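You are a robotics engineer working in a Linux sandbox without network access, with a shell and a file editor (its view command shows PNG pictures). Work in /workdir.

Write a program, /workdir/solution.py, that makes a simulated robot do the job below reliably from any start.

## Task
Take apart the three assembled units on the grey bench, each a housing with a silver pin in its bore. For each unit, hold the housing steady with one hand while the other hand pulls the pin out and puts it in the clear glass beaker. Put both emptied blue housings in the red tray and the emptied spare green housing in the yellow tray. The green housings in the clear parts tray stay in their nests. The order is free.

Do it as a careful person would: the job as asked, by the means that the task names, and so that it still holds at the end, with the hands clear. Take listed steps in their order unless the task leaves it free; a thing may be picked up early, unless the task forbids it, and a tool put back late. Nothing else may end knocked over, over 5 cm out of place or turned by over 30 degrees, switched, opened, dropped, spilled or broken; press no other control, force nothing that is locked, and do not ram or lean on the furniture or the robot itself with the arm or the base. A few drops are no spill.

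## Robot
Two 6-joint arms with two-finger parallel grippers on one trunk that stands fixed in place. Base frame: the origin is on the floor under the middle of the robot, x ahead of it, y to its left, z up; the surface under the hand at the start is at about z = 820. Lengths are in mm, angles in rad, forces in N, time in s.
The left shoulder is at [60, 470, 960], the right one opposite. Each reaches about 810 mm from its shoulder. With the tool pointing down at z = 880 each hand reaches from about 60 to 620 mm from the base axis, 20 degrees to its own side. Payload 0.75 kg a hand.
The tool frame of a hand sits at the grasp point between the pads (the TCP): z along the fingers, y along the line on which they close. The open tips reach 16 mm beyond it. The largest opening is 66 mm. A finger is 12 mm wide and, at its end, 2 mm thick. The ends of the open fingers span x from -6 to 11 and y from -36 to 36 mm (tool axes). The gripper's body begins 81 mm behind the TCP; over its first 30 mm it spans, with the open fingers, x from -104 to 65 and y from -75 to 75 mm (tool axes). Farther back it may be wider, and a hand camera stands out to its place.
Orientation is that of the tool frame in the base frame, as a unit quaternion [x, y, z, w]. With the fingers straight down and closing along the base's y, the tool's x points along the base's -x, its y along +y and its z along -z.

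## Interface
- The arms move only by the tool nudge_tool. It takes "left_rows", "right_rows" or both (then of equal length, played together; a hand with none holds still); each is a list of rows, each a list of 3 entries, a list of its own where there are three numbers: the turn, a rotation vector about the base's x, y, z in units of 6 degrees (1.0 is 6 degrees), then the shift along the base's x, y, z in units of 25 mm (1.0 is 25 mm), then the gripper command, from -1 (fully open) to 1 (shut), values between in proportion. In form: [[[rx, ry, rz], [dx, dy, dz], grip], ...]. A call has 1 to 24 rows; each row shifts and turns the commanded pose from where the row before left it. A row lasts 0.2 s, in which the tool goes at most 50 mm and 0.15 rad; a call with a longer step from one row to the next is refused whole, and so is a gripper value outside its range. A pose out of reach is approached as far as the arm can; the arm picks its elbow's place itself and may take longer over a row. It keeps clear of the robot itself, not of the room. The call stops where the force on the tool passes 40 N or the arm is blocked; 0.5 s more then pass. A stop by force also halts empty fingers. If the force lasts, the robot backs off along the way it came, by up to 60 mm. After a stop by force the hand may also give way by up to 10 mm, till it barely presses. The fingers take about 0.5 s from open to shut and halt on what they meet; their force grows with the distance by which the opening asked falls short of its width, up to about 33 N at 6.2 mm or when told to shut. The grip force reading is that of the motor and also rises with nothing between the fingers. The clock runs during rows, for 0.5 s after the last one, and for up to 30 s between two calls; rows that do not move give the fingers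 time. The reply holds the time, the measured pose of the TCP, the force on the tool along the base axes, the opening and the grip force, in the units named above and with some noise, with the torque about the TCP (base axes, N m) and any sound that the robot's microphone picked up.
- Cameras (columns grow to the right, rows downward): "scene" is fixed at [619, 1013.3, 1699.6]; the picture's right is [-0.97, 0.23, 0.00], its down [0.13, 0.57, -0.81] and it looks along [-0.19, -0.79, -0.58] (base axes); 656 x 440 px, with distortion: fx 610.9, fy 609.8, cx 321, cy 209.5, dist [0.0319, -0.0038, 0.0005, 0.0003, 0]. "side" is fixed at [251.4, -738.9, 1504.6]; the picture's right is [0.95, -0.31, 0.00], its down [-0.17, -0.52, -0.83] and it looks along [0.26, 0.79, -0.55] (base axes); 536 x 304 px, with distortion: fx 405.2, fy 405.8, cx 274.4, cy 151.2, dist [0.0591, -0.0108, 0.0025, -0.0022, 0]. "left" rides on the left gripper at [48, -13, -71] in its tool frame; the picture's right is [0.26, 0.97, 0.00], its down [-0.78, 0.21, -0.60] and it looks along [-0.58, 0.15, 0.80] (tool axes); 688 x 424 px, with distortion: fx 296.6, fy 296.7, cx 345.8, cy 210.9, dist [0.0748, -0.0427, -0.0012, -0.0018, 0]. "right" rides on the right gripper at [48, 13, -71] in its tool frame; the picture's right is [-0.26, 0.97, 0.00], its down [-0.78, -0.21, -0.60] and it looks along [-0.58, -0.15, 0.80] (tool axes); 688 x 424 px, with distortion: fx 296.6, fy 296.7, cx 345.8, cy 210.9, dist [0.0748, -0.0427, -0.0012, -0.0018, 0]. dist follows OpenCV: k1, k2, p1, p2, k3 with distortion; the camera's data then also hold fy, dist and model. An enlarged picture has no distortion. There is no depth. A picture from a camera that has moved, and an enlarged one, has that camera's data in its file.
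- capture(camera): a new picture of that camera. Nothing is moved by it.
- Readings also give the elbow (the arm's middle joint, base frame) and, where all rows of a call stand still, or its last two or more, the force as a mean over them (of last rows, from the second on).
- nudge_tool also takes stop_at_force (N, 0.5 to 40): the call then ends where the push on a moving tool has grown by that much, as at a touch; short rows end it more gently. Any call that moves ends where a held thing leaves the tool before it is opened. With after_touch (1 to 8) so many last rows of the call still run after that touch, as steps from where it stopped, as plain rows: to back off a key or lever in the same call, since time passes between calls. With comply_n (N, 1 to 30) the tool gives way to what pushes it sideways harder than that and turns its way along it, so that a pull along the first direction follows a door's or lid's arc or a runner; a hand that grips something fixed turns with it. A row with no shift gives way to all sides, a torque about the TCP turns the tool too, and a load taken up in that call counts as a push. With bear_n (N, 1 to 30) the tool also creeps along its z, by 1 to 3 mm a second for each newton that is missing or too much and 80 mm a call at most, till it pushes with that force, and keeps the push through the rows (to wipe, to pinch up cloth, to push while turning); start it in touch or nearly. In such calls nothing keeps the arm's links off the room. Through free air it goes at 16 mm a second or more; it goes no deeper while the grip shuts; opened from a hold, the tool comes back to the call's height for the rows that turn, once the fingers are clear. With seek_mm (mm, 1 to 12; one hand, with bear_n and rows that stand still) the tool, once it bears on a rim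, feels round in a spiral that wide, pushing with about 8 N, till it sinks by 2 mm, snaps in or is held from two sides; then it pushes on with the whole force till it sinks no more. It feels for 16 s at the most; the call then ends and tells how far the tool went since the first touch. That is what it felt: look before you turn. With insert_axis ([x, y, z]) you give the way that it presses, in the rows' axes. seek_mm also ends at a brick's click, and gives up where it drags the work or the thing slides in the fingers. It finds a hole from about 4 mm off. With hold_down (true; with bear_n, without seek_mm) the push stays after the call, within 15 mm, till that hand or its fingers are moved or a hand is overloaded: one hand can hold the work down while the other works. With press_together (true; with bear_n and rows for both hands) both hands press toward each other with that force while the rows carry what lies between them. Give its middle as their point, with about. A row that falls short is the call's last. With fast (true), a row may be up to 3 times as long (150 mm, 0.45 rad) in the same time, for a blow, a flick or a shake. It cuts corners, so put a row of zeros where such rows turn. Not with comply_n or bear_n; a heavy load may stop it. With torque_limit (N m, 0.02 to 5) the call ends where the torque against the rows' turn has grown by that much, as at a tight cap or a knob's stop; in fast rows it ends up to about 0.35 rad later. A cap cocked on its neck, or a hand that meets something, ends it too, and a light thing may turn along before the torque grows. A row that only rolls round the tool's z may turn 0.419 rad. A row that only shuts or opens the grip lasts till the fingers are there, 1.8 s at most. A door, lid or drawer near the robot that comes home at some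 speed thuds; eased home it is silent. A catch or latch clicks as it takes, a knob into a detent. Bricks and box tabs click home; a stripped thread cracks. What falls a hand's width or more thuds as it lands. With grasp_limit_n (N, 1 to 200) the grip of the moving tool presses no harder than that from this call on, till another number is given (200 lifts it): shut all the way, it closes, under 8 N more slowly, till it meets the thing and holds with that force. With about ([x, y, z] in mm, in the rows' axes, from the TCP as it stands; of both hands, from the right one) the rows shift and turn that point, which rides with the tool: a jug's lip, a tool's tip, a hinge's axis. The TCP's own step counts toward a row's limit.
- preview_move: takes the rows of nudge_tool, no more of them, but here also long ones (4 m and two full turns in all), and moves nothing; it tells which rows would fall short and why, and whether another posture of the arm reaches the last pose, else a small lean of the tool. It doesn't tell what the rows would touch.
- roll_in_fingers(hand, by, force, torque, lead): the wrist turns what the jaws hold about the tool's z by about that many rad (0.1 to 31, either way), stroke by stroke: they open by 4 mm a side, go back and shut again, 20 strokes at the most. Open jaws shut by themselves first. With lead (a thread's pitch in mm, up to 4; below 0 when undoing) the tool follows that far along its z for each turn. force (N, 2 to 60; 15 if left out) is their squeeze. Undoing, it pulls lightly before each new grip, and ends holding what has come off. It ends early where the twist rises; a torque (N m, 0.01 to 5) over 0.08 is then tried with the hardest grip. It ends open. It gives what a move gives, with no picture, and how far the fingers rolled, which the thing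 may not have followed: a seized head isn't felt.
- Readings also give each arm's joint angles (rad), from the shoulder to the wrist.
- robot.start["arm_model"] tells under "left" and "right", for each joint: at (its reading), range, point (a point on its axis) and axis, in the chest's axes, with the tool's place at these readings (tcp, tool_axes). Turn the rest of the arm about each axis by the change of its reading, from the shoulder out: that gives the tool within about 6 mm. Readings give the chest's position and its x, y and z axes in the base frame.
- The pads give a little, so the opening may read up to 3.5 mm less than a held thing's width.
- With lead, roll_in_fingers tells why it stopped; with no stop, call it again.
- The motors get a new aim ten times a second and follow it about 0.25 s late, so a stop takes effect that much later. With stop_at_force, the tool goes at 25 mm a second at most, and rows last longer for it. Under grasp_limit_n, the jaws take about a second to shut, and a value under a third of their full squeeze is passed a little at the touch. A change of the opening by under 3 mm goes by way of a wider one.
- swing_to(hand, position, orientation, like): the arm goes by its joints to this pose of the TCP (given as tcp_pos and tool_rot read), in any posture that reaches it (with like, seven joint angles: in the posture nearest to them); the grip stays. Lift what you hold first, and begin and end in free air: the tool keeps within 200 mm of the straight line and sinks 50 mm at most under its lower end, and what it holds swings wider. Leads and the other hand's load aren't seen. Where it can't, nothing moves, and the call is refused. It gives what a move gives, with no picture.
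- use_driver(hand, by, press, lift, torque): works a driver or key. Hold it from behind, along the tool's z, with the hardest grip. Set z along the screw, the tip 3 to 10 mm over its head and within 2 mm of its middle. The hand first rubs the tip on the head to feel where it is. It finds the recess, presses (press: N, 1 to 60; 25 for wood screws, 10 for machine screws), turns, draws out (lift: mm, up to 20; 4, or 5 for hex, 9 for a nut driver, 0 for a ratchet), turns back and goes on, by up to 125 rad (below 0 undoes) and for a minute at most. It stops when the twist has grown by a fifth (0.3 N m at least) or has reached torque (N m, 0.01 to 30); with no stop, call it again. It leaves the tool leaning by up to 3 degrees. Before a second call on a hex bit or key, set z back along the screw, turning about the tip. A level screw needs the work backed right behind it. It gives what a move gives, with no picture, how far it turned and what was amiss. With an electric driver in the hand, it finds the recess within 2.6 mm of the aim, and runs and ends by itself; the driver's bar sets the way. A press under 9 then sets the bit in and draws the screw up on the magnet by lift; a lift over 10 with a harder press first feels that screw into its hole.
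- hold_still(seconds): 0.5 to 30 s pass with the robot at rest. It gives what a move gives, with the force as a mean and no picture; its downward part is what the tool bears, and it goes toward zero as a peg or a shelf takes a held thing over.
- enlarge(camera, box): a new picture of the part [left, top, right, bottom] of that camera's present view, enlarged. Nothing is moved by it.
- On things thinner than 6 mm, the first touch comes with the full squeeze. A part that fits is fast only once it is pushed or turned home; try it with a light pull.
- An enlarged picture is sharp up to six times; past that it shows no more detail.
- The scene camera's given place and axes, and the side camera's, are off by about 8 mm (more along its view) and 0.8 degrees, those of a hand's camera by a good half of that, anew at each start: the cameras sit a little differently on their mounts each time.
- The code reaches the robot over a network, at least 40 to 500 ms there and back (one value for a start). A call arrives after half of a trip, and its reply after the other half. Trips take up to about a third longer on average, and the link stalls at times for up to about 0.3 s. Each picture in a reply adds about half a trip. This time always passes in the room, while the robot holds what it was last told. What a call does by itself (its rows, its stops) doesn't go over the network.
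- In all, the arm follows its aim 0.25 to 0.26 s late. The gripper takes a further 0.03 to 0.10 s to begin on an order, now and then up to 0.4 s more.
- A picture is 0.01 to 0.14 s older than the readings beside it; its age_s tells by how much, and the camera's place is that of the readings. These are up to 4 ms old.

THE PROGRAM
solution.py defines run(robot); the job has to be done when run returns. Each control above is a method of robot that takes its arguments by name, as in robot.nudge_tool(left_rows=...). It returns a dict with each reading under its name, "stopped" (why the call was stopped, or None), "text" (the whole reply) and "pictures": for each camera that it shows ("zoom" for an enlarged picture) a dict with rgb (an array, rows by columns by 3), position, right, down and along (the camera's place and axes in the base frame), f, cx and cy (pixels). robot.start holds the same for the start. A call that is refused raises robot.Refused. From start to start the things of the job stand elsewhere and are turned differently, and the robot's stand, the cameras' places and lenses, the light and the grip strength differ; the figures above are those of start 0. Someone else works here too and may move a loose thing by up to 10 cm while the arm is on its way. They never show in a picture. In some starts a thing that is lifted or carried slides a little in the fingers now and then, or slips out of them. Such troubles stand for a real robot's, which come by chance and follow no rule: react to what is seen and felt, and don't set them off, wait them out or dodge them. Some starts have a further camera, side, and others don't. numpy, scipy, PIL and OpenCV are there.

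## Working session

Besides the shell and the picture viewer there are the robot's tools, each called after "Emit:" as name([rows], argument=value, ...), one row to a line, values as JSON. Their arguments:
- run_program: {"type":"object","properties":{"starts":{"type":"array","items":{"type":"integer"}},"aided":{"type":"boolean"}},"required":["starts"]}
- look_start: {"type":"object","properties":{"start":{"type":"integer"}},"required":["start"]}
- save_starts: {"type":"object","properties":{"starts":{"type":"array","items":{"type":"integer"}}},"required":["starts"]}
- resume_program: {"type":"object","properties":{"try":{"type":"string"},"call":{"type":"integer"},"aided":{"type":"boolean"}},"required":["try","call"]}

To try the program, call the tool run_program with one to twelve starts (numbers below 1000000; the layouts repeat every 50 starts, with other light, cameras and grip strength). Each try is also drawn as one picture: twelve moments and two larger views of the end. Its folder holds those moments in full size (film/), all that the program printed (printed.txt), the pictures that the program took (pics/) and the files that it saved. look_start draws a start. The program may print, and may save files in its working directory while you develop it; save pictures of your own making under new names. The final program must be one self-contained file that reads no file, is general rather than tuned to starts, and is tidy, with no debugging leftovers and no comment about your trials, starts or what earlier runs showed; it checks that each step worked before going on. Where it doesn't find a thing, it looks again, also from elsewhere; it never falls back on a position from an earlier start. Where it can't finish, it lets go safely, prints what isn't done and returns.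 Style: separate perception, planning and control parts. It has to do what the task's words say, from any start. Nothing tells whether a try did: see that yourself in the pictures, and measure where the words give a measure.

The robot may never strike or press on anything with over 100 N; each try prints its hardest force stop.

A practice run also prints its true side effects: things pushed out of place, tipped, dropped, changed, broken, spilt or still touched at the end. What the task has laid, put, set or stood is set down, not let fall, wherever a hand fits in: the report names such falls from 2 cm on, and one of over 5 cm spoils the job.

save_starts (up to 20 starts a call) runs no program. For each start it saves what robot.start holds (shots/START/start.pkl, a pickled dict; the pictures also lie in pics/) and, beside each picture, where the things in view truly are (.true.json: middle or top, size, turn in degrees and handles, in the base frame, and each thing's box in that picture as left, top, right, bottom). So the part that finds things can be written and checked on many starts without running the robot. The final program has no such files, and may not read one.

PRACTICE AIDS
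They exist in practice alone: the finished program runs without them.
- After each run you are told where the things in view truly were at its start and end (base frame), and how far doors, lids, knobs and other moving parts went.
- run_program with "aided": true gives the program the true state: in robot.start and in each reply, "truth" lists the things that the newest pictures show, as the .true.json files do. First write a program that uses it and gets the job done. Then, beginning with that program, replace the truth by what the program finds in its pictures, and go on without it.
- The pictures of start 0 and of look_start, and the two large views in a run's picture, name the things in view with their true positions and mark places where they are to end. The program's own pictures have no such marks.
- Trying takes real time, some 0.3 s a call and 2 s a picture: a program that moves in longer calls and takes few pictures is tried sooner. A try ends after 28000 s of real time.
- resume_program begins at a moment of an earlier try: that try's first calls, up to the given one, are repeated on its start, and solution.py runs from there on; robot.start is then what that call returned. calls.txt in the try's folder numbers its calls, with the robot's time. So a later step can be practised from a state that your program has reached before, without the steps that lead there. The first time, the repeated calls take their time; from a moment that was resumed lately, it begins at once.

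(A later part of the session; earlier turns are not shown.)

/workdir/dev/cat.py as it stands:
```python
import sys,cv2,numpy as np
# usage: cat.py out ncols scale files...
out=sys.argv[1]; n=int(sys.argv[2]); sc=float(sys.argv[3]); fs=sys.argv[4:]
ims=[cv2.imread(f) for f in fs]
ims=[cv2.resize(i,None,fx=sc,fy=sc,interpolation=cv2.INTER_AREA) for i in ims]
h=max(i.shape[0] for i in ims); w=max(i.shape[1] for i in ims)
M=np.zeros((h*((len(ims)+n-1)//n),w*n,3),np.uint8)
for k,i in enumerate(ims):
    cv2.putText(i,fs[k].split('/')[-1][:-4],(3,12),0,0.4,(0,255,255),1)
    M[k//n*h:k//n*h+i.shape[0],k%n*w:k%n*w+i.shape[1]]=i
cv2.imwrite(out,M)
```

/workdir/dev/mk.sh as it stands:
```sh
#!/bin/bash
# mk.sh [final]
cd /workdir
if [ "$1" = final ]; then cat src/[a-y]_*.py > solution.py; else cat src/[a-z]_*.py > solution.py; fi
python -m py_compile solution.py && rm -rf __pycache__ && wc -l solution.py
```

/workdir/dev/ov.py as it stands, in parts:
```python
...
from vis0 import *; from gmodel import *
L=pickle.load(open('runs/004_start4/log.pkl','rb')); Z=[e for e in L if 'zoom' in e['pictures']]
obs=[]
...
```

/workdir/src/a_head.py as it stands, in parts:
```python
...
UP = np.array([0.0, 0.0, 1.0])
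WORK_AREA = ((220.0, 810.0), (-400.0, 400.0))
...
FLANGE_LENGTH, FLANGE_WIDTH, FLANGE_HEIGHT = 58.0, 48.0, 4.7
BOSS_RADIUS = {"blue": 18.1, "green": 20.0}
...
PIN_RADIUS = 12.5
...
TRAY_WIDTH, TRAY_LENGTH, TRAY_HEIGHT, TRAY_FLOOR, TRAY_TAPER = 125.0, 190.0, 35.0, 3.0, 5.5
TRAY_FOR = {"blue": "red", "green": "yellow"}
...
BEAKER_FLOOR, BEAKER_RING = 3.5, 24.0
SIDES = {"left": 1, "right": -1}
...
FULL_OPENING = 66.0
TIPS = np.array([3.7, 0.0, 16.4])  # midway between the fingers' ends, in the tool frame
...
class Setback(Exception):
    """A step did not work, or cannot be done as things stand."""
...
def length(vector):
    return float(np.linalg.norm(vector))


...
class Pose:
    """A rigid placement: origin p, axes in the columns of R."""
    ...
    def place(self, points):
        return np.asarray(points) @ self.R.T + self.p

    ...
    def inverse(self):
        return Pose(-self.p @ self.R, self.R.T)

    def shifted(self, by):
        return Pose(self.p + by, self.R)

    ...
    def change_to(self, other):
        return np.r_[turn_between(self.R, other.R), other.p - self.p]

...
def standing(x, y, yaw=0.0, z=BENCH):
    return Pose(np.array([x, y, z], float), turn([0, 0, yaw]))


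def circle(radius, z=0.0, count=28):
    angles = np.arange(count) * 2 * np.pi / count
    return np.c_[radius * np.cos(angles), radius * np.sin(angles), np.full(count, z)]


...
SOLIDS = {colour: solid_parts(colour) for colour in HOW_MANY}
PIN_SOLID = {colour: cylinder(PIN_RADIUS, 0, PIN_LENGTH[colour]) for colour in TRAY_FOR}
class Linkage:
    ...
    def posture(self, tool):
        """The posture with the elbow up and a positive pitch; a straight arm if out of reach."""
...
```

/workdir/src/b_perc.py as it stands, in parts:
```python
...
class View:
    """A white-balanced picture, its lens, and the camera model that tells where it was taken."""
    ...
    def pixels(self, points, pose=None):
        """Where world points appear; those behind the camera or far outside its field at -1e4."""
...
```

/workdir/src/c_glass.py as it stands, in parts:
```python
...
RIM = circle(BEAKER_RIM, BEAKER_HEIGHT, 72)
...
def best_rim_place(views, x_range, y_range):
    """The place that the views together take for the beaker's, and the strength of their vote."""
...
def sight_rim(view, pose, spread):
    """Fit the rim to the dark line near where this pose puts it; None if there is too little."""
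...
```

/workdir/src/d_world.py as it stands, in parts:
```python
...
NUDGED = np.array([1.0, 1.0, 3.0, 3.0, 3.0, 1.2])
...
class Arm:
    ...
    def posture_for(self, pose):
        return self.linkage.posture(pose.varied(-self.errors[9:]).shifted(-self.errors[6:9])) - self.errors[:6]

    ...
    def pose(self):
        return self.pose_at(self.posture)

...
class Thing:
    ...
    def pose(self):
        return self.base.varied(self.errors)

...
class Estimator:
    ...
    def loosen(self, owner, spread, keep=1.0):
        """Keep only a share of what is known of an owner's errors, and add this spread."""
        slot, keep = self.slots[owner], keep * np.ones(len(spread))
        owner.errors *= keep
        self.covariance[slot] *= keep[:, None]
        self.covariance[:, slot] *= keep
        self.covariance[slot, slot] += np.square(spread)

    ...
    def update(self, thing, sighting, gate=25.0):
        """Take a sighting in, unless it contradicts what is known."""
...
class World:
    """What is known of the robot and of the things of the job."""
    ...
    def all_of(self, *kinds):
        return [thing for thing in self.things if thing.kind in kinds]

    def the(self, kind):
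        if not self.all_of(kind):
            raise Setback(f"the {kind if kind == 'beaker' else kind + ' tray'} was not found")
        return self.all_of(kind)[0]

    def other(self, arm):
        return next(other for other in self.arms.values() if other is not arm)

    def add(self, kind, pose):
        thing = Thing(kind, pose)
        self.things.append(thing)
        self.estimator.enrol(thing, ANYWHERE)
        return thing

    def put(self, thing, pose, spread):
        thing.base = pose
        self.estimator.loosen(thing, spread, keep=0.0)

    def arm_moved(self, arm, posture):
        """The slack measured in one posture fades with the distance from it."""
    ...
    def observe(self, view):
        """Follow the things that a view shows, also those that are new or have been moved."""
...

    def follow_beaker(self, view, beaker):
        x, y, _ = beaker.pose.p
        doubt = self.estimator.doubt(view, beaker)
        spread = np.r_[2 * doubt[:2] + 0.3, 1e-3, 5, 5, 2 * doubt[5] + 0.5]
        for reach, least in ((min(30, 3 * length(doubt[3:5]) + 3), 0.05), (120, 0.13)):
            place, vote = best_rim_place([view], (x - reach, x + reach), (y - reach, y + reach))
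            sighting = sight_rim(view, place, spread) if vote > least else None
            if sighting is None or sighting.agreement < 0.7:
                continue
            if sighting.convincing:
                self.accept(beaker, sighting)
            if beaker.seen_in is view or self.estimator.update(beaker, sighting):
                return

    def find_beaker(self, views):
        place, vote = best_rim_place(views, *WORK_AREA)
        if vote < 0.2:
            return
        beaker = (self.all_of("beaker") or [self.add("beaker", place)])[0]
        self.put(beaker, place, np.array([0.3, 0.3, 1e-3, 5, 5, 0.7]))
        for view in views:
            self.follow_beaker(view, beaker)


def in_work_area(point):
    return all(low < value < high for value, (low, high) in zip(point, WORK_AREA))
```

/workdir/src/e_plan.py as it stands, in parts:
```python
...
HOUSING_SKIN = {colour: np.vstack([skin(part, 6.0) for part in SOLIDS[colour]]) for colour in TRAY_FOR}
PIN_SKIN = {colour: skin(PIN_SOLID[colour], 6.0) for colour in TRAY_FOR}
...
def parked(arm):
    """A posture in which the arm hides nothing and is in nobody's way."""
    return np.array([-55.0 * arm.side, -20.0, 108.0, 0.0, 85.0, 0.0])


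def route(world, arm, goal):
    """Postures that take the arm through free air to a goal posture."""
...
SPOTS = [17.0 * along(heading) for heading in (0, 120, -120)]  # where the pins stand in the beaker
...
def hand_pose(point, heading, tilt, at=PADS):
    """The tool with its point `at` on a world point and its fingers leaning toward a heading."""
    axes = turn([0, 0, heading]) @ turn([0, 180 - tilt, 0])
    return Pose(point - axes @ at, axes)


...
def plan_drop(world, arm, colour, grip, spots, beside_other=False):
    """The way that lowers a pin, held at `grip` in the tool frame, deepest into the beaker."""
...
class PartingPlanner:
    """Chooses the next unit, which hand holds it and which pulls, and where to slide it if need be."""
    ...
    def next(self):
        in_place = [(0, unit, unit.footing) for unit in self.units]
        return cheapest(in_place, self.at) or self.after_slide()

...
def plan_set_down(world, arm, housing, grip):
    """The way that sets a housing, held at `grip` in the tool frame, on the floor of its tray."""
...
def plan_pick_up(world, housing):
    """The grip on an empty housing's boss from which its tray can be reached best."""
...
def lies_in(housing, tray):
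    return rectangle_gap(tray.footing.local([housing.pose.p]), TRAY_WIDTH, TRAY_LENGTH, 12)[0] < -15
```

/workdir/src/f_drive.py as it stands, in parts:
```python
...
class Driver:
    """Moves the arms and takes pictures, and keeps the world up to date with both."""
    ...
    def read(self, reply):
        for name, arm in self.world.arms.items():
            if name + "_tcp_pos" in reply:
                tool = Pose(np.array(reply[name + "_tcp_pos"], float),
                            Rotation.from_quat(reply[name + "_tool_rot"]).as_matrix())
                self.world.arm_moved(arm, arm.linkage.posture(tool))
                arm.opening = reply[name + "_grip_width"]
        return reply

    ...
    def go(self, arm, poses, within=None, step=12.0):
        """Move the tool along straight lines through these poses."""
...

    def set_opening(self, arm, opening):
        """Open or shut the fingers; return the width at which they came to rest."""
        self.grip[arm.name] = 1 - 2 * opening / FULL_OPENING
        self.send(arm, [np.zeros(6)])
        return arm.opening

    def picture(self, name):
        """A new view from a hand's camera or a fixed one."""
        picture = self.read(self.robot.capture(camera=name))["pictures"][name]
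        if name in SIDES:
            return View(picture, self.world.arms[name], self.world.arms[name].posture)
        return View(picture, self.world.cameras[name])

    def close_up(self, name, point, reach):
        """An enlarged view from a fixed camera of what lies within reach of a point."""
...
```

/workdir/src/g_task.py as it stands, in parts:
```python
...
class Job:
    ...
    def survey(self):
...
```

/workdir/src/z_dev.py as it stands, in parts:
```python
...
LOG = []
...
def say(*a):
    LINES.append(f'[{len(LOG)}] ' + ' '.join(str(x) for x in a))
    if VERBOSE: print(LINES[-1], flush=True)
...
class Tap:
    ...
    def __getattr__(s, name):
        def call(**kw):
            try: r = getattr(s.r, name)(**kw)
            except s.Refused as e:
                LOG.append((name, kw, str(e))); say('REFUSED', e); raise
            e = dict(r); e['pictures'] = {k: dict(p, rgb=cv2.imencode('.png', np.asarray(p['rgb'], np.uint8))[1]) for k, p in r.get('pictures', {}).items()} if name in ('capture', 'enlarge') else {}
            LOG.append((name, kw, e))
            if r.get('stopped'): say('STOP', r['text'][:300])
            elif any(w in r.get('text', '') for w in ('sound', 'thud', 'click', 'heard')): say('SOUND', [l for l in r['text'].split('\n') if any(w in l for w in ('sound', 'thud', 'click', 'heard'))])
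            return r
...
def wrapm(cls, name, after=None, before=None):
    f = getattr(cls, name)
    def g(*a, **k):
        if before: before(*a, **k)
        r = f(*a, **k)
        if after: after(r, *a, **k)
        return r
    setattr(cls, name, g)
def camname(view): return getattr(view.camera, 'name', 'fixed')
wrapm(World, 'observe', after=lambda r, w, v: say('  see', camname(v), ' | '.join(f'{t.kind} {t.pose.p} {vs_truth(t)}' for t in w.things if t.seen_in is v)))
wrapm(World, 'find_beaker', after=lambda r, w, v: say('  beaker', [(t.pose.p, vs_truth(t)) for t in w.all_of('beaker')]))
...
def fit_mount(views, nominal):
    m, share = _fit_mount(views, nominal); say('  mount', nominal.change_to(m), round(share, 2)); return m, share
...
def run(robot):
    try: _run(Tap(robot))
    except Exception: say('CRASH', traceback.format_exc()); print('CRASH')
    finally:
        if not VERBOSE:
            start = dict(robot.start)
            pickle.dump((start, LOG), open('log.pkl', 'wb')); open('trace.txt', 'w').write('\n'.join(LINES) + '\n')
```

```bash
cd /workdir; cat runs/010_start0/trace.txt runs/010_start3/trace.txt; ls runs/010_start0/pics; python dev/cat.py dev/m.png 3 0.75 $(ls runs/010_start0/pics/0*png | tail -8)
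```

```text
[0] SURVEY cpu 1
[0] LOOK_ROUND left cpu 1
[7]   mount [-0.  -0.3 -0.2  3.8 -2.3 -4.7] 1.0
[7]   see left yellow [485.8 165.8 820.3] d[ 7.8 -7.2] y3 | blue [ 380.7 -160.2  819.9] d[ 20.7 -10.2] y3 | green [368.5  98.4 819.9] d[  8.5 -11.6] y3
[7]   see left blue [ 358.6 -164.9  819.8] d[ -1.4 -14.9] y-1
[7]   put red [ 628.  -240.8  820. ] -> [ 628.  -240.8  820. ] -7
[7]   see left yellow [474.  159.1 820.2] d[ -4.  -13.9] y-1 | blue [ 349.9 -164.2  820.4] d[-10.1 -14.2] y-1 | green [354.   98.2 819.9] d[ -6.  -11.8] y-1 | red [ 616.3 -221.9  819.7] d[ -5.7 -44.9] y3 | blue [352.5 -32.9 819.8] d[ -7.5 -12.9] y-1
[7] LOOK_ROUND right cpu 3
[14]   mount [-0.1 -0.  -0.2  2.   1.1 -3.7] 1.0
[14]   put red [ 635.3 -206.3  819.7] -> [ 645.9 -178.7  819.7] -10
[14]   see right blue [ 364.9 -157.1  820.5] d[ 4.9 -7.1] y0 | green [362.9 105.3 820. ] d[ 2.9 -4.7] y1 | red [ 635.6 -181.6  819.6] d[13.6 -4.6] y1 | blue [364.3 -26.1 819.7] d[ 4.3 -6.1] y1
[14]   see right yellow [480.5 166.4 820.3] d[ 2.5 -6.6] y0 | green [361.1 103.6 819.9] d[ 1.1 -6.4] y0
[14]   see right yellow [483.5 171.5 820.4] d[ 5.5 -1.5] y0 | blue [ 364.9 -154.1  819.9] d[ 4.9 -4.1] y0 | green [363.9 108.2 820. ] d[ 3.9 -1.8] y0 | red [ 633.7 -177.3  819.8] d[11.7 -0.3] y0 | blue [364.5 -22.6 819.8] d[ 4.5 -2.6] y0
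[16]   see fixed yellow [481.9 169.6 820.1] d[ 3.9 -3.4] y0 | blue [ 362.5 -156.1  819.3] d[ 2.5 -6.1] y-0 | green [362.2 106.4 819.9] d[ 2.2 -3.6] y-0 | red [ 627.1 -181.2  821. ] d[ 5.1 -4.2] y0 | blue [362.5 -24.7 819.5] d[ 2.5 -4.7] y-0
[17]   see fixed yellow [482.3 170.1 820.3] d[ 4.3 -2.9] y0 | blue [ 362.6 -156.   819.4] d[ 2.6 -6. ] y-0 | green [362.5 106.8 819.9] d[ 2.5 -3.2] y-0 | red [ 627.2 -181.6  820.8] d[ 5.2 -4.6] y0 | blue [362.6 -24.5 819.5] d[ 2.6 -4.5] y-0
[17]   put beaker [572.  -1. 820.] -> [572.  -1. 820.] 0
[17]   put beaker [568.8  -0.9 820.3] -> [523.9  -8.8 820.3] 0
[17]   put beaker [526.9 -11.9 820. ] -> [575.1  -4.3 820. ] 0
[17]   beaker [(array([574.9,  -2.4, 819.9]), 'd[ 5.9 -3.4]')]
[0] SURVEY cpu 1
[0] LOOK_ROUND left cpu 1
[7]   mount [ 0.5 -0.  -0.6 -3.3 -1.3  0.2] 1.0
[7]   see left yellow [593.3 174.9 819.8] d[-0.7  2.9] y2 | green [357.1 105.  820.2] d[-2.9 -5. ] y2
[7]   see left red [ 509.4 -188.5  820. ] d[ -4.6 -10.5] y-2 | blue [ 353.6 -154.7  819.9] d[-6.4 -4.7] y-1
[7]   see left green [358.4 105.6 820. ] d[-1.6 -4.4] y-1 | blue [ 356.2 -156.6  820.2] d[-3.8 -6.6] y-0 | blue [358.  -23.5 819.8] d[-2.  -3.5] y-0
[7] LOOK_ROUND right cpu 4
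[14]   mount [ 0.1  0.   0.1 -0.5  2.1 -0.1] 0.98
[14]   see right green [366.6 110.7 819.8] d[6.6 0.7] y1 | red [ 524.6 -175.7  820.9] d[10.6  2.3] y1 | blue [ 369.7 -148.8  820.5] d[9.7 1.2] y1 | blue [368.7 -19.5 818.9] d[8.7 0.5] y1
[14]   see right yellow [603.8 176.3 820.1] d[9.8 4.3] y0 | green [365.9 109.8 819.7] d[ 5.9 -0.2] y1
[14]   put red [ 519.7 -178.3  820.9] -> [ 525.7 -172.   820.9] -7
[14]   see right green [366.4 112.  820.3] d[6.4 2. ] y1 | red [ 529.1 -172.2  820.1] d[15.1  5.8] y1 | blue [ 369.8 -149.6  819.7] d[9.8 0.4] y1 | blue [368.2 -18.5 819.4] d[8.2 1.5] y1
[16]   see fixed yellow [604.6 178.1 820.3] d[10.6  6.1] y0 | green [367.  112.6 819.9] d[7.  2.6] y1 | red [ 527.6 -176.3  821.3] d[13.6  1.7] y1 | blue [ 370.  -150.   819.2] d[10.  0.] y1 | blue [368.6 -18.5 819. ] d[8.6 1.5] y1
[17]   see fixed yellow [603.3 176.6 820.5] d[9.3 4.6] y0 | green [366.1 111.9 819.7] d[6.1 1.9] y0 | red [ 525.6 -177.8  821.3] d[11.6  0.2] y1 | blue [ 368.3 -150.7  819.1] d[ 8.3 -0.7] y1 | blue [367.2 -19.2 819.1] d[7.2 0.8] y0
[17]   put beaker [493.   1. 820.] -> [493.   1. 820.] 0
[17]   beaker [(array([494.2,   0.6, 820.2]), 'd[ 9.2 -0.4]')]
000_left.json
000_left.png
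000_right.json
000_right.png
000_scene.json
000_scene.png
000_side.json
000_side.png
004_left.json
004_left.png
006_left.json
006_left.png
009_left.json
009_left.png
013_right.json
013_right.png
016_right.json
016_right.png
018_right.json
018_right.png
021_scene.json
021_scene.png
022_side.json
022_side.png
```

View /workdir/dev/m.png

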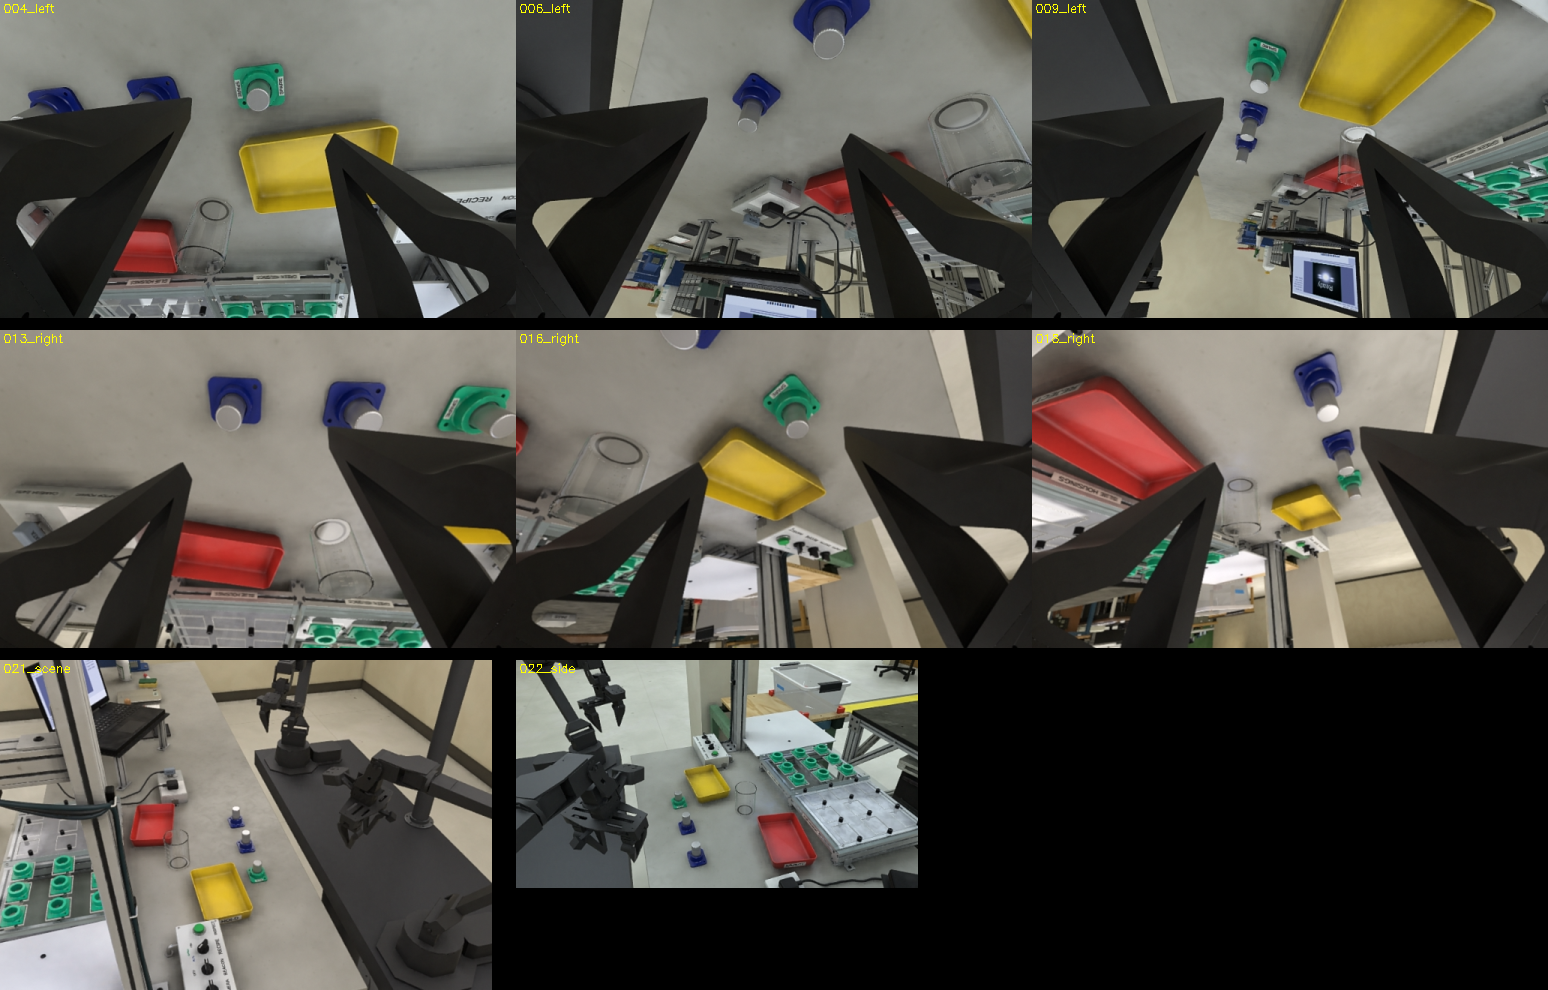

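```bash
cd /workdir
python - <<'EOF'
import re
s=open('src/z_dev.py').read()
s=s.replace("wrapm(World, 'observe', after=", '''SNAP = {}
def snap(w, v, *a):
    SNAP[v.index] = dict(things=[(t.kind, t.base.p, t.base.R, t.errors.copy(), t.with_pin, t.carried, w.estimator.slots[t]) for t in w.things], row=w.row,
        arms={n: (a.errors.copy(), a.mount.p, a.mount.R, a.posture.copy(), a.opening) for n, a in w.arms.items()},
        cams={n: c.errors.copy() for n, c in w.cameras.items()}, cov=w.estimator.covariance.astype(np.float64).copy())
wrapm(View, '__init__', after=lambda r, v, *a, **k: setattr(v, 'index', len(LOG)))
wrapm(World, 'observe', before=snap, after=''')
s=s.replace("pickle.dump((start, LOG), open","pickle.dump((start, LOG, SNAP), open")
s=s.replace("say('  see', camname(v),","say('  see', camname(v), f'#{v.index}',")
open('src/z_dev.py','w').write(s)
EOF
cat > dev/rep.py <<'EOF'
"""replay helpers: exec this after load"""
import glob,pickle,json,sys,time,os
exec(''.join(open(f).read() for f in sorted(glob.glob('/workdir/src/[a-z]_*.py'))))
VERBOSE=True
def load(run):
    d=glob.glob(f'/workdir/runs/{run}*')[0] if not os.path.isdir(run) else run
    r=pickle.load(open(d+'/log.pkl','rb'))
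    return (list(r)+[{}])[:3]
def pic(e):
    (k,p),=e['pictures'].items()
    return dict(p,rgb=cv2.imdecode(p['rgb'],1))
class Replay:
    """returns the logged replies in order; extra or missing moves are skipped over"""
    class Refused(Exception): pass
    def __init__(s,start,log): s.start=start; s.log=log; s.i=0
    def __getattr__(s,name):
        def call(**kw):
            if name in('capture','enlarge'):
                while s.log[s.i][0] not in('capture','enlarge'): s.i+=1
            elif s.i>=len(s.log) or s.log[s.i][0]!=name: return dict(s.log[s.i-1][2],stopped=None,pictures={})
            n,k,e=s.log[s.i]; s.i+=1
            return dict(e,pictures={k:dict(p,rgb=cv2.imdecode(p['rgb'],1)) for k,p in e['pictures'].items()})
        return call
def restore(start,log,snap,index):
    S=snap[index]; w=World(start)
    for kind,p,R,err,wp,car,slot in S['things']:
        t=w.add(kind,Pose(p,R)); t.errors=err.copy(); t.with_pin=wp; t.carried=car; w.estimator.slots[t]=slot
    for n,(err,mp,mR,post,op) in S['arms'].items():
        a=w.arms[n]; a.errors=err.copy(); a.mount=Pose(mp,mR); a.posture=post; a.opening=op
    for n,e in S['cams'].items(): w.cameras[n].errors=e.copy()
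    w.estimator.covariance=S['cov'].copy(); w.row=S['row']
    LOG[:]=log[:index]
    return w,view_at(w,log,index)
def view_at(w,log,index):
    name,kw,e=log[index-1]; c=kw['camera']
    if c in SIDES:
        a=w.arms[c]; v=View(pic(e),a,a.linkage.posture(Pose(np.array(e[c+'_tcp_pos']),Rotation.from_quat(e[c+'_tool_rot']).as_matrix())))
    else: v=View(pic(e),w.cameras[c])
    v.index=index; return v
def canvas(v,k=1): return cv2.resize(np.clip(v.image,0,255).astype(np.uint8)[...,::-1],None,fx=k,fy=k,interpolation=cv2.INTER_CUBIC).copy()
def poly(im,px,col,k=1,hull=True):
    px=px[(px>-3000).all(1)]
    if len(px)<3: return
    q=(((px+.5)*k-.5)*16).astype(np.int32)
    cv2.polylines(im,[cv2.convexHull(q) if hull else q],True,col,1,cv2.LINE_AA,4)
def overlay(w,v,k=1,im=None):
    im=canvas(v,k) if im is None else im
    for t in w.things:
        col=(255,0,255) if t.seen_in is v else (255,255,255)
        parts=[RIM,circle(BEAKER_RING,BEAKER_FLOOR)] if t.kind=='beaker' else SOLIDS[t.kind]+([PIN_SOLID[t.kind]] if t.with_pin else [])
        for part in parts: poly(im,v.pixels(t.pose.place(part)),col,k)
    cv2.putText(im,str(v.index),(3,14),0,0.5,(0,255,255),1)
    return im
def mosaic(ims,n,out='/workdir/dev/m.png',sc=1):
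    ims=[cv2.resize(i,None,fx=sc,fy=sc,interpolation=cv2.INTER_AREA) for i in ims]
    h=max(i.shape[0] for i in ims); w=max(i.shape[1] for i in ims)
    M=np.zeros((h*((len(ims)+n-1)//n),w*n,3),np.uint8)
    for k,i in enumerate(ims): M[k//n*h:k//n*h+i.shape[0],k%n*w:k%n*w+i.shape[1]]=i
    cv2.imwrite(out,M)
EOF
cat > dev/t_sur.py <<'EOF'
exec(open('/workdir/dev/rep.py').read())
start,log,_=load(sys.argv[1]); views=[]
wrapm(World,'observe',after=lambda r,w,v:views.append(v))
job=Job(Tap(Replay(start,log))); job.survey()
mosaic([overlay(job.world,v) for v in views],3,sc=0.9)
EOF
OMP_NUM_THREADS=1 timeout 200 python dev/t_sur.py 010_start0 | tail -3
```

```text
[17]   put beaker [568.8  -0.9 820.3] -> [523.9  -8.8 820.3] 0
[17]   put beaker [526.9 -11.9 820. ] -> [575.1  -4.3 820. ] 0
[17]   beaker [(array([574.9,  -2.4, 819.9]), 'd[ 5.9 -3.4]')]
```

View /workdir/dev/m.png

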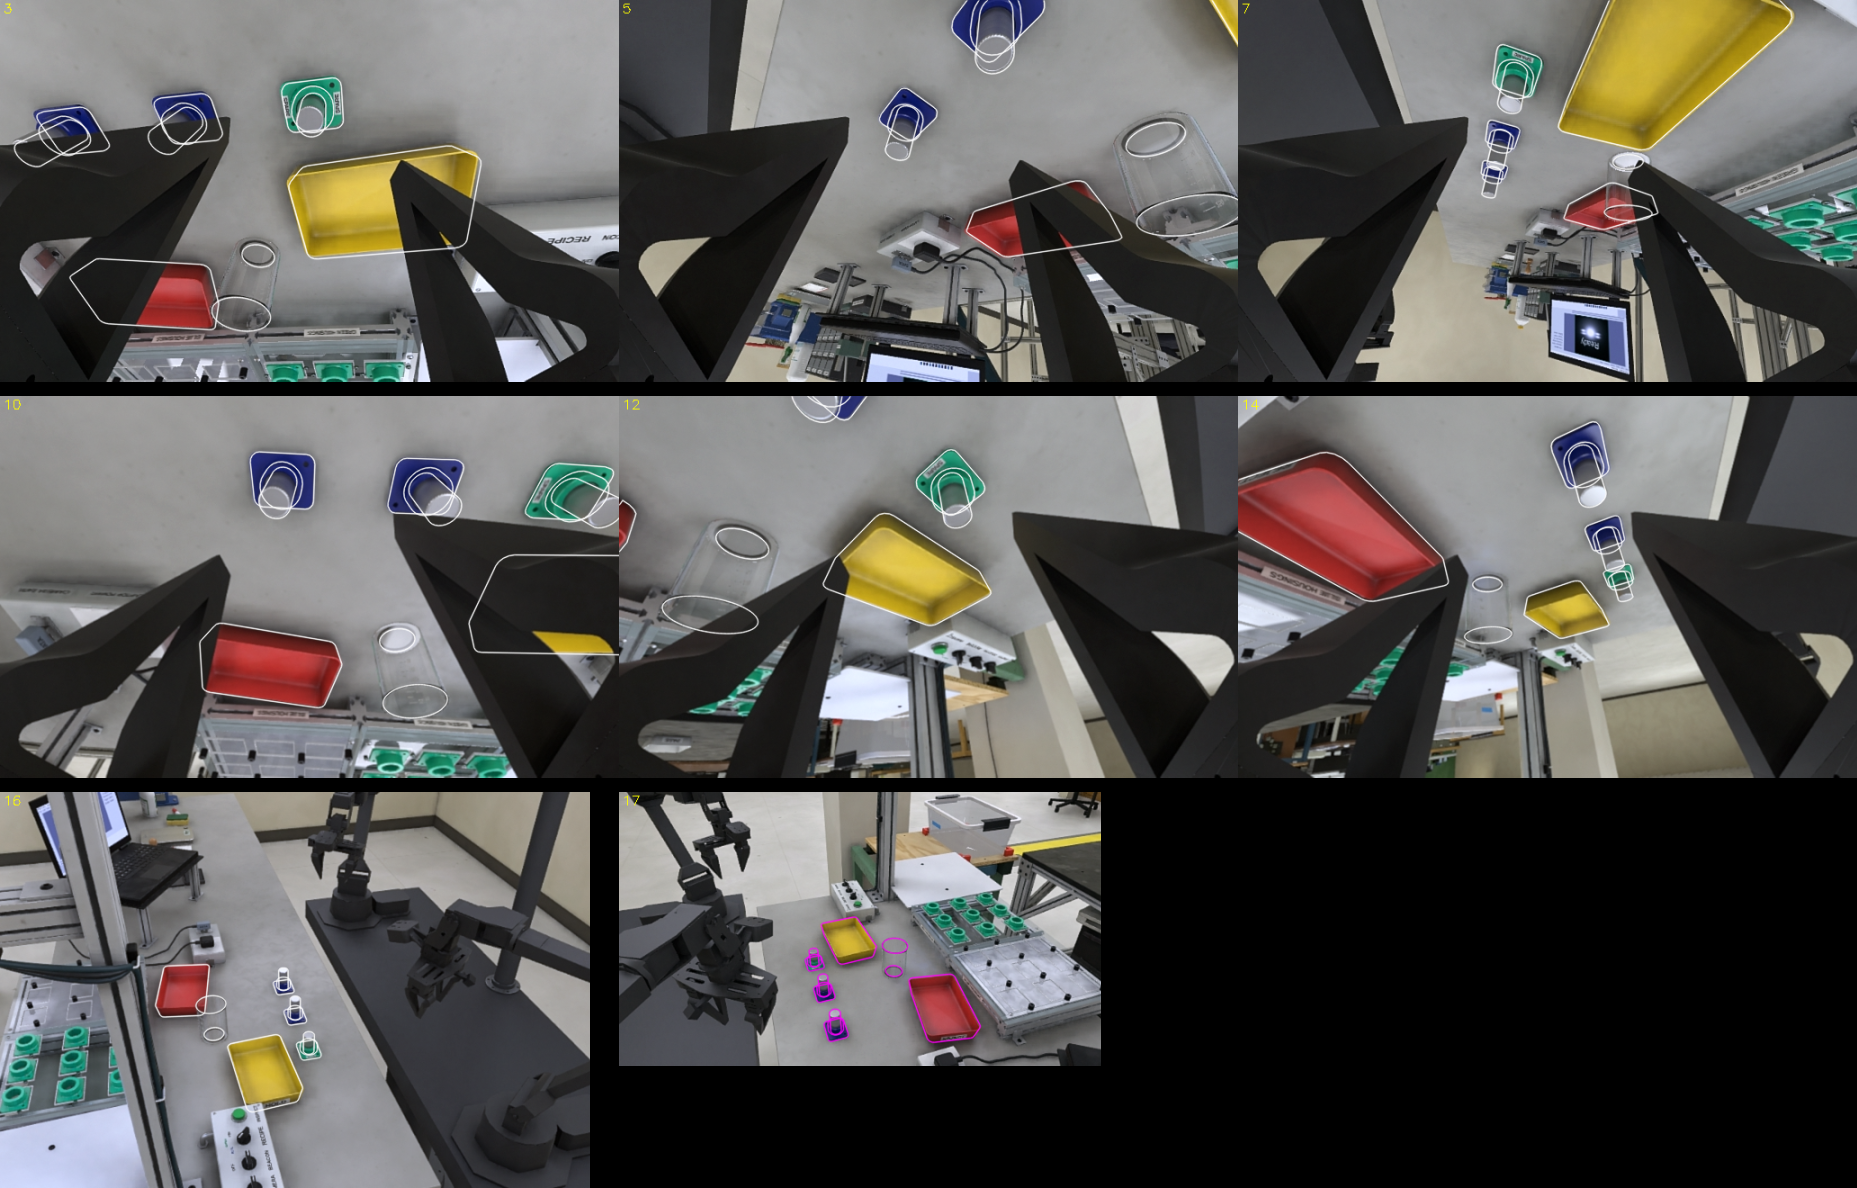

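```bash
cd /workdir
python - <<'EOF'
s=open('src/d_world.py').read()
a=s.index("    def follow_beaker"); b=s.index("def in_work_area")
s=s[:a]+'''    def follow_beaker(self, view, beaker):
        x, y, _ = beaker.pose.p
        doubt = self.estimator.doubt(view, beaker)
        reach = min(25, 3 * length(doubt[3:5]) + 3)
        place, vote = best_rim_place([view], (x - reach, x + reach), (y - reach, y + reach))
        if vote > 0.05:
            sighting = sight_rim(view, place, np.r_[2 * doubt[:2] + 0.3, 1e-3, 5, 5, 2 * doubt[5] + 0.5])
            if sighting and sighting.agreement > 0.7:
                self.estimator.update(beaker, sighting)

    def find_beaker(self, views):
        """Search the whole bench; views from several sides leave no room for a false match."""
        place, vote = best_rim_place(views, *WORK_AREA)
        if vote < 0.2:
            return
        beaker = (self.all_of("beaker") or [self.add("beaker", place)])[0]
        self.put(beaker, place, np.array([0.3, 0.3, 1e-3, 5, 5, 0.7]))
        for view in views:
            self.follow_beaker(view, beaker)


'''+s[b:]
open('src/d_world.py','w').write(s)
s=open('src/f_drive.py').read()
s=s.replace('''    def set_opening(self, arm, opening):
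        """Open or shut the fingers; return the width at which they came to rest."""
        self.grip[arm.name] = 1 - 2 * opening / FULL_OPENING
''','''    def aim_opening(self, arm, opening):
        """Set the opening that the fingers take during the next move."""
        self.grip[arm.name] = 1 - 2 * opening / FULL_OPENING

    def set_opening(self, arm, opening):
        """Open or shut the fingers; return the width at which they came to rest."""
        self.aim_opening(arm, opening)
''')
open('src/f_drive.py','w').write(s)
EOF
cat > src/g_task.py <<'EOF'
# ======================================================================================
# Control: the steps of the job
# ======================================================================================

# The left hand's fingertips, heading and tilt for the first pictures; the right hand mirrors them.
LOOKOUTS = (((330, 120, 1000), -20, 0), ((330, -20, 990), -65, 20), ((380, 260, 990), -85, 25))


def grips(arm, width):
    """Whether the fingers rest on something this wide; their pads give a little."""
    return width - 4.5 < arm.opening < width + 3


class Job:
    def __init__(self, robot):
        self.world = World(robot.start)
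        self.driver = Driver(robot, self.world)
        self.arms = list(self.world.arms.values())
        self.free_spots = list(range(len(SPOTS)))

    # ---- Getting about and looking ----

    def travel(self, arm, pose):
        self.driver.run(arm, route(self.world, arm, arm.posture_for(pose)))

    def park(self, arm):
        if np.abs(arm.posture - parked(arm)).max() > 8:
            self.driver.run(arm, route(self.world, arm, parked(arm)))

    def look_round(self, arm):
        self.park(self.world.other(arm))
        views = []
        for tips, heading, tilt in LOOKOUTS:
            self.travel(arm, hand_pose(np.multiply(tips, [1, arm.side, 1]), heading * arm.side, tilt, TIPS))
            views.append(self.driver.picture(arm.name))
        self.park(arm)
        return views

    def survey(self):
        world = self.world
        own_views = {arm: self.look_round(arm) for arm in self.arms}
        views = [self.driver.look(name) for name in world.cameras]
        for arm, own in own_views.items():
            arm.mount, _ = fit_mount(own, arm.mount)
            present = arm.posture
            for view in own:
                world.arm_moved(arm, view.posture)
                world.observe(view)
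            world.arm_moved(arm, present)
            views += own
        world.find_beaker(views)
        world.row = np.mean([unit.pose.p[:2] for unit in world.all_of(*TRAY_FOR)], 0)

    def confirm(self, arm, thing, planned):
        """Look at a thing with a hand's camera; it must still be where the plan has it."""
        view = self.driver.look(arm.name)
        change = planned.change_to(thing.footing)
        if thing.seen_in is not view or length(change[3:]) > 14 or length(change[:3]) > 8:
            raise Setback(f"the {thing.kind} thing is not where it was")

    def reach_for(self, reach, thing):
        arm, planned = reach.arm, thing.footing
        hover, near, grasp = reach.stops
        self.driver.aim_opening(arm, reach.opening)
        self.travel(arm, planned @ hover)
        self.confirm(arm, thing, planned)
        self.driver.go(arm, [thing.footing @ near], within=3.0)
        self.confirm(arm, thing, planned)
        self.driver.go(arm, [thing.footing @ grasp], within=1.2, step=8.0)

    def withdraw(self, reach, footing):
        self.driver.set_opening(reach.arm, reach.opening)
        self.driver.go(reach.arm, [footing @ stop for stop in reach.stops[-2::-1]])

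    # ---- Taking a unit apart ----

    def spots_for(self, colour):
        """The short pin cannot be lowered as far, so it gets a spot of its own."""
        own = [spot for spot in self.free_spots if (spot == 0) == (colour == "green")]
        return [SPOTS[spot] for spot in own or self.free_spots]

    def slide(self, parting):
        unit, arm = parting.unit, parting.slide.arm
        self.park(self.world.other(arm))
        self.reach_for(parting.slide, unit)
        self.driver.set_opening(arm, 0)
        grip = arm.pose.inverse() @ unit.footing
        if not grips(arm, 2 * BOSS_RADIUS[unit.kind]):
            raise Setback(f"the {arm.name} hand missed the housing")
        self.driver.go(arm, [parting.footing @ grip.inverse()], within=2.0, step=6.0)
        self.world.put(unit, standing(*(arm.pose @ grip).p[:2], (arm.pose @ grip).yaw), NUDGED)
        self.withdraw(parting.slide, unit.footing)
        self.driver.look(arm.name)
        self.park(arm)

    def hold(self, reach, unit):
        arm = reach.arm
        self.reach_for(reach, unit)
        self.driver.go(arm, [(unit.footing @ reach.stops[-1]).shifted(-3 * UP)])
        self.driver.set_opening(arm, 0)
        self.world.estimator.loosen(unit, NUDGED)
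        if not grips(arm, FLANGE_WIDTH):
            raise Setback(f"the {arm.name} hand missed the flange")

    def pull(self, reach, unit):
        """Draw the pin; return its pose in the tool frame."""
        arm = reach.arm
        self.reach_for(reach, unit)
        footing = unit.footing
        self.driver.set_opening(arm, 0)
        if not grips(arm, 2 * PIN_RADIUS):
            raise Setback(f"the {arm.name} hand missed the pin")
        grip = reach.stops[-1].inverse()
        lifted, away = (footing @ pose for pose in reach.exits)
        self.driver.go(arm, [arm.pose.shifted(lifted.p - (footing @ reach.stops[-1]).p)], step=5.0)
        unit.with_pin, arm.load = False, grip.place(PIN_SKIN[unit.kind])
        self.driver.go(arm, [away])
        return grip

    def drop(self, reach, grip):
        arm, beaker = reach.arm, self.world.the("beaker")
        look, above, inside, down = reach.stops

        def centre():
            return standing(*beaker.pose.p[:2])

        self.travel(arm, centre() @ look)
        self.driver.look(arm.name)
        self.driver.go(arm, [centre() @ above], within=2.0)
        self.driver.look(arm.name)
        self.driver.go(arm, [centre() @ inside, centre() @ down], within=1.5, step=7.0)
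        self.driver.look(arm.name)
        self.driver.close_up("scene", beaker.pose.p + 60 * UP, 90)
        self.driver.set_opening(arm, reach.opening)
        arm.load = None
        self.free_spots.remove(min(self.free_spots, key=lambda spot: length(SPOTS[spot] - (down @ grip).p)))
        self.driver.go(arm, [centre() @ stop for stop in (inside, above, look)], step=9.0)
        self.driver.look(arm.name)

    def take_apart(self):
        parting = PartingPlanner(self.world, self.spots_for).next()
        if not parting:
            raise Setback("no unit can be reached with both hands")
        if parting.slide:
            self.slide(parting)
            return
        unit, holder, puller = parting.unit, parting.hold.arm, parting.pull.arm
        self.park(puller)
        self.hold(parting.hold, unit)
        grip = self.pull(parting.pull, unit)
        dropping = plan_drop(self.world, puller, unit.kind, grip, self.spots_for(unit.kind), beside_other=True)
        if dropping:
            self.drop(dropping, grip)
            self.park(puller)
        self.withdraw(parting.hold, unit.footing)
        self.driver.look(holder.name)
        if not dropping:
            self.park(holder)
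            self.drop(plan_drop(self.world, puller, unit.kind, grip, self.spots_for(unit.kind)), grip)

    # ---- Clearing a housing away ----

    def clear_away(self, housing):
        pick = plan_pick_up(self.world, housing)
        if not pick:
            raise Setback(f"a {housing.kind} housing cannot be taken to its tray")
        arm, tray = pick.arm, self.world.the(TRAY_FOR[housing.kind])
        self.park(self.world.other(arm))
        self.reach_for(pick, housing)
        self.driver.set_opening(arm, 0)
        if not grips(arm, 2 * BOSS_RADIUS[housing.kind]):
            raise Setback(f"the {arm.name} hand missed the housing")
        grip = pick.stops[-1].inverse()
        housing.carried, arm.load = True, grip.place(HOUSING_SKIN[housing.kind])
        self.driver.go(arm, [arm.pose.shifted(65 * UP)])
        placing = plan_set_down(self.world, arm, housing, grip)
        look, above, down = placing.stops
        self.travel(arm, tray.footing @ look)
        self.driver.look(arm.name)
        self.driver.go(arm, [tray.footing @ above])
        self.driver.go(arm, [tray.footing @ down], within=1.5, step=8.0)
        self.driver.set_opening(arm, placing.opening)
        housing.carried, arm.load = False, None
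        laid = arm.pose @ grip
        self.world.put(housing, standing(*laid.p[:2], laid.yaw, tray.pose.p[2] + TRAY_FLOOR), NUDGED)
        self.driver.go(arm, [tray.footing @ above, tray.footing @ look])
        self.driver.look(arm.name)

    # ---- The whole job ----

    def work(self):
        world = self.world
        self.survey()
        for _ in range(9):
            housings = world.all_of(*TRAY_FOR)
            empty = [housing for housing in housings
                     if not housing.with_pin and not lies_in(housing, world.the(TRAY_FOR[housing.kind]))]
            if empty:
                self.clear_away(empty[0])
            elif any(housing.with_pin for housing in housings):
                self.take_apart()
        for arm in self.arms:
            self.park(arm)
        self.driver.close_up("scene", world.the("beaker").pose.p + 60 * UP, 90)


def run(robot):
    Job(robot).work()
EOF
dev/mk.sh
```

```text
1652 solution.py
```

Emit:
run_program(starts=[0], aided=true)

```text
start 0: the program ran to its end; ended at 52 s after 29 calls; force stops 1, the hardest at 40 N; side effects: none; picture: runs/011_start0/film.png
truly, at the start (base frame, mm): bearing housing middle [360.0, -150.0, 831.0], turned -90.0 degrees; aluminium pin middle [360.0, -150.0, 848.0], turned -90.0 degrees; lab beaker middle [569.0, 1.0, 867.0], turned 122.0 degrees; bearing housing middle [360.0, -20.0, 831.0], turned -90.0 degrees; aluminium pin middle [360.0, -20.0, 848.0], turned -90.0 degrees; spare bearing housing middle [360.0, 110.0, 830.0], turned -90.0 degrees; short aluminium pin middle [360.0, 110.0, 844.0], turned -90.0 degrees; reject tray middle [622.0, -177.0, 837.0], turned -10.0 degrees; hold tray middle [478.0, 173.0, 837.0], turned -177.0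 degrees; inspect button middle [555.0, 312.0, 880.0], slid to -0.0 (shut 0.0, open 4.0); laptop power plug middle [540.0, -347.0, 865.0], turned 90.0 degrees; recipe dial middle [555.0, 367.0, 880.0], turned to -45.0 degrees (shut -45.0, open 45.0)
truly, at the end (base frame, mm): bearing housing middle [361.0, -150.0, 831.0], turned -89.0 degrees; aluminium pin middle [360.0, -150.0, 848.0], turned -90.0 degrees; lab beaker middle [569.0, 1.0, 867.0], turned 122.0 degrees; bearing housing middle [360.0, -20.0, 831.0], turned -90.0 degrees; aluminium pin middle [360.0, -20.0, 848.0], turned -90.0 degrees; spare bearing housing middle [360.0, 110.0, 830.0], turned -90.0 degrees; short aluminium pin middle [360.0, 110.0, 844.0], turned -90.0 degrees; reject tray middle [622.0, -177.0, 837.0], turned -10.0 degrees; hold tray middle [478.0, 173.0, 837.0], turned -177.0 degrees; laptop power plug middle [540.0, -347.0, 865.0], turned 90.0 degrees; camera data plug middle [540.0, -433.0, 877.0], turned 90.0 degrees; inspect button middle [555.0, 312.0, 880.0], slid to -0.0 (shut 0.0, open 4.0); recipe dial middle [555.0, 367.0, 880.0], turned to -45.0 degrees (shut -45.0, open 45.0); beacon switch middle [555.0, 422.0, 880.0], turned to 90.0 degrees (shut 0.0, open 90.0)
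truly, parts that move: inspect button slides from 0 (shut) to 4 (open) mm: -0 at the start, -0 to -0 on the way, -0 at the end; recipe dial turns from -45 (shut) to 45 (open) degrees: -45 at the start, -45 to -45 on the way, -45 at the end; beacon switch turns from 0 (shut) to 90 (open) degrees: 90 at the start, 90 to 90 on the way, 90 at the end; camera switch turns from 0 (shut) to 90 (open) degrees: 90 at the start, 90 to 90 on the way, 90 at the end
CRASH
```

```bash
cd /workdir; cut -c1-260 runs/011_start0/trace.txt | tail -42; python - <<'EOF'
exec(open('/workdir/dev/rep.py').read())
start,log,snap=load('011_start0')
for i,(n,k,e) in enumerate(log):
    if i>18: print(i+1,n,len(k.get('right_rows',k.get('left_rows',[]))),np.array(e.get('right_tcp_pos')),np.array(e.get('right_wrist_force')),np.degrees(e.get('right_joint angles')))
print(log[-1][2]['text'])
print(np.array([r[1] for r in log[-1][1]['right_rows']])*25)
EOF
```

```text
[27]   settle right 1.2 [0.6 0.4 1. ] [ 0.2  0.  -0.1]
[29] STOP time: 52.1
left_tcp_pos: [183.6, 294.0, 1067.6]
left_tool_rot: [0.467, 0.882, -0.02, 0.058]
left_wrist_force: [0.2, 0.6, 0.3]
left_mean force: [1.75, -1.85, 0.33]
left_ft_torque: [0.1, 0.11, -0.02]
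left_grip_width: 66.0
left_gripper_force: 0.0
left_joint angles: [0.977, -0.559, 0.0, 2.063, -0.019, 1
[29] SETBACK the right arm was stopped in row 1 (right hand): the force on the tool passed its limit at 40 N (the readings are from after the stop); the commanded pose is now the measured one
[29] CRASH Traceback (most recent call last):
  File "solution.py", line 1647, in run
    try: _run(Tap(robot))
         ~~~~^^^^^^^^^^^^
  File "solution.py", line 1580, in run
    Job(robot).work()
    ~~~~~~~~~~~~~~~^^
  File "solution.py", line 1621, in g
    r = f(*a, **k)
  File "solution.py", line 1573, in work
    self.take_apart()
    ~~~~~~~~~~~~~~~^^
  File "solution.py", line 1621, in g
    r = f(*a, **k)
  File "solution.py", line 1521, in take_apart
    self.hold(parting.hold, unit)
    ~~~~~~~~~^^^^^^^^^^^^^^^^^^^^
  File "solution.py", line 1621, in g
    r = f(*a, **k)
  File "solution.py", line 1472, in hold
    self.driver.set_opening(arm, 0)
    ~~~~~~~~~~~~~~~~~~~~~~~^^^^^^^^
  File "solution.py", line 1621, in g
    r = f(*a, **k)
  File "solution.py", line 1348, in set_opening
    self.send(arm, [np.zeros(6)])
    ~~~~~~~~~^^^^^^^^^^^^^^^^^^^^
  File "solution.py", line 1307, in send
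    raise Setback(f"the {arm.name} arm was {reply['stopped']}")
<run_path>.Setback: the right arm was stopped in row 1 (right hand): the force on the tool passed its limit at 40 N (the readings are from after the stop); the commanded pose is now the measured one

20 nudge_tool 5 [ 364.8 -188.4  867.7] [0.9 1.8 5.1] [  24.1   15.4    0.   124.7   73.8   43.5 -126.7]AttributeError: 'NoneType' object has no attribute 'degrees'

The above exception was the direct cause of the following exception:

Traceback (most recent call last):
  File "<stdin>", line 4, in <module>
TypeError: loop of ufunc does not support argument 0 of type NoneType which has no callable degrees method
```

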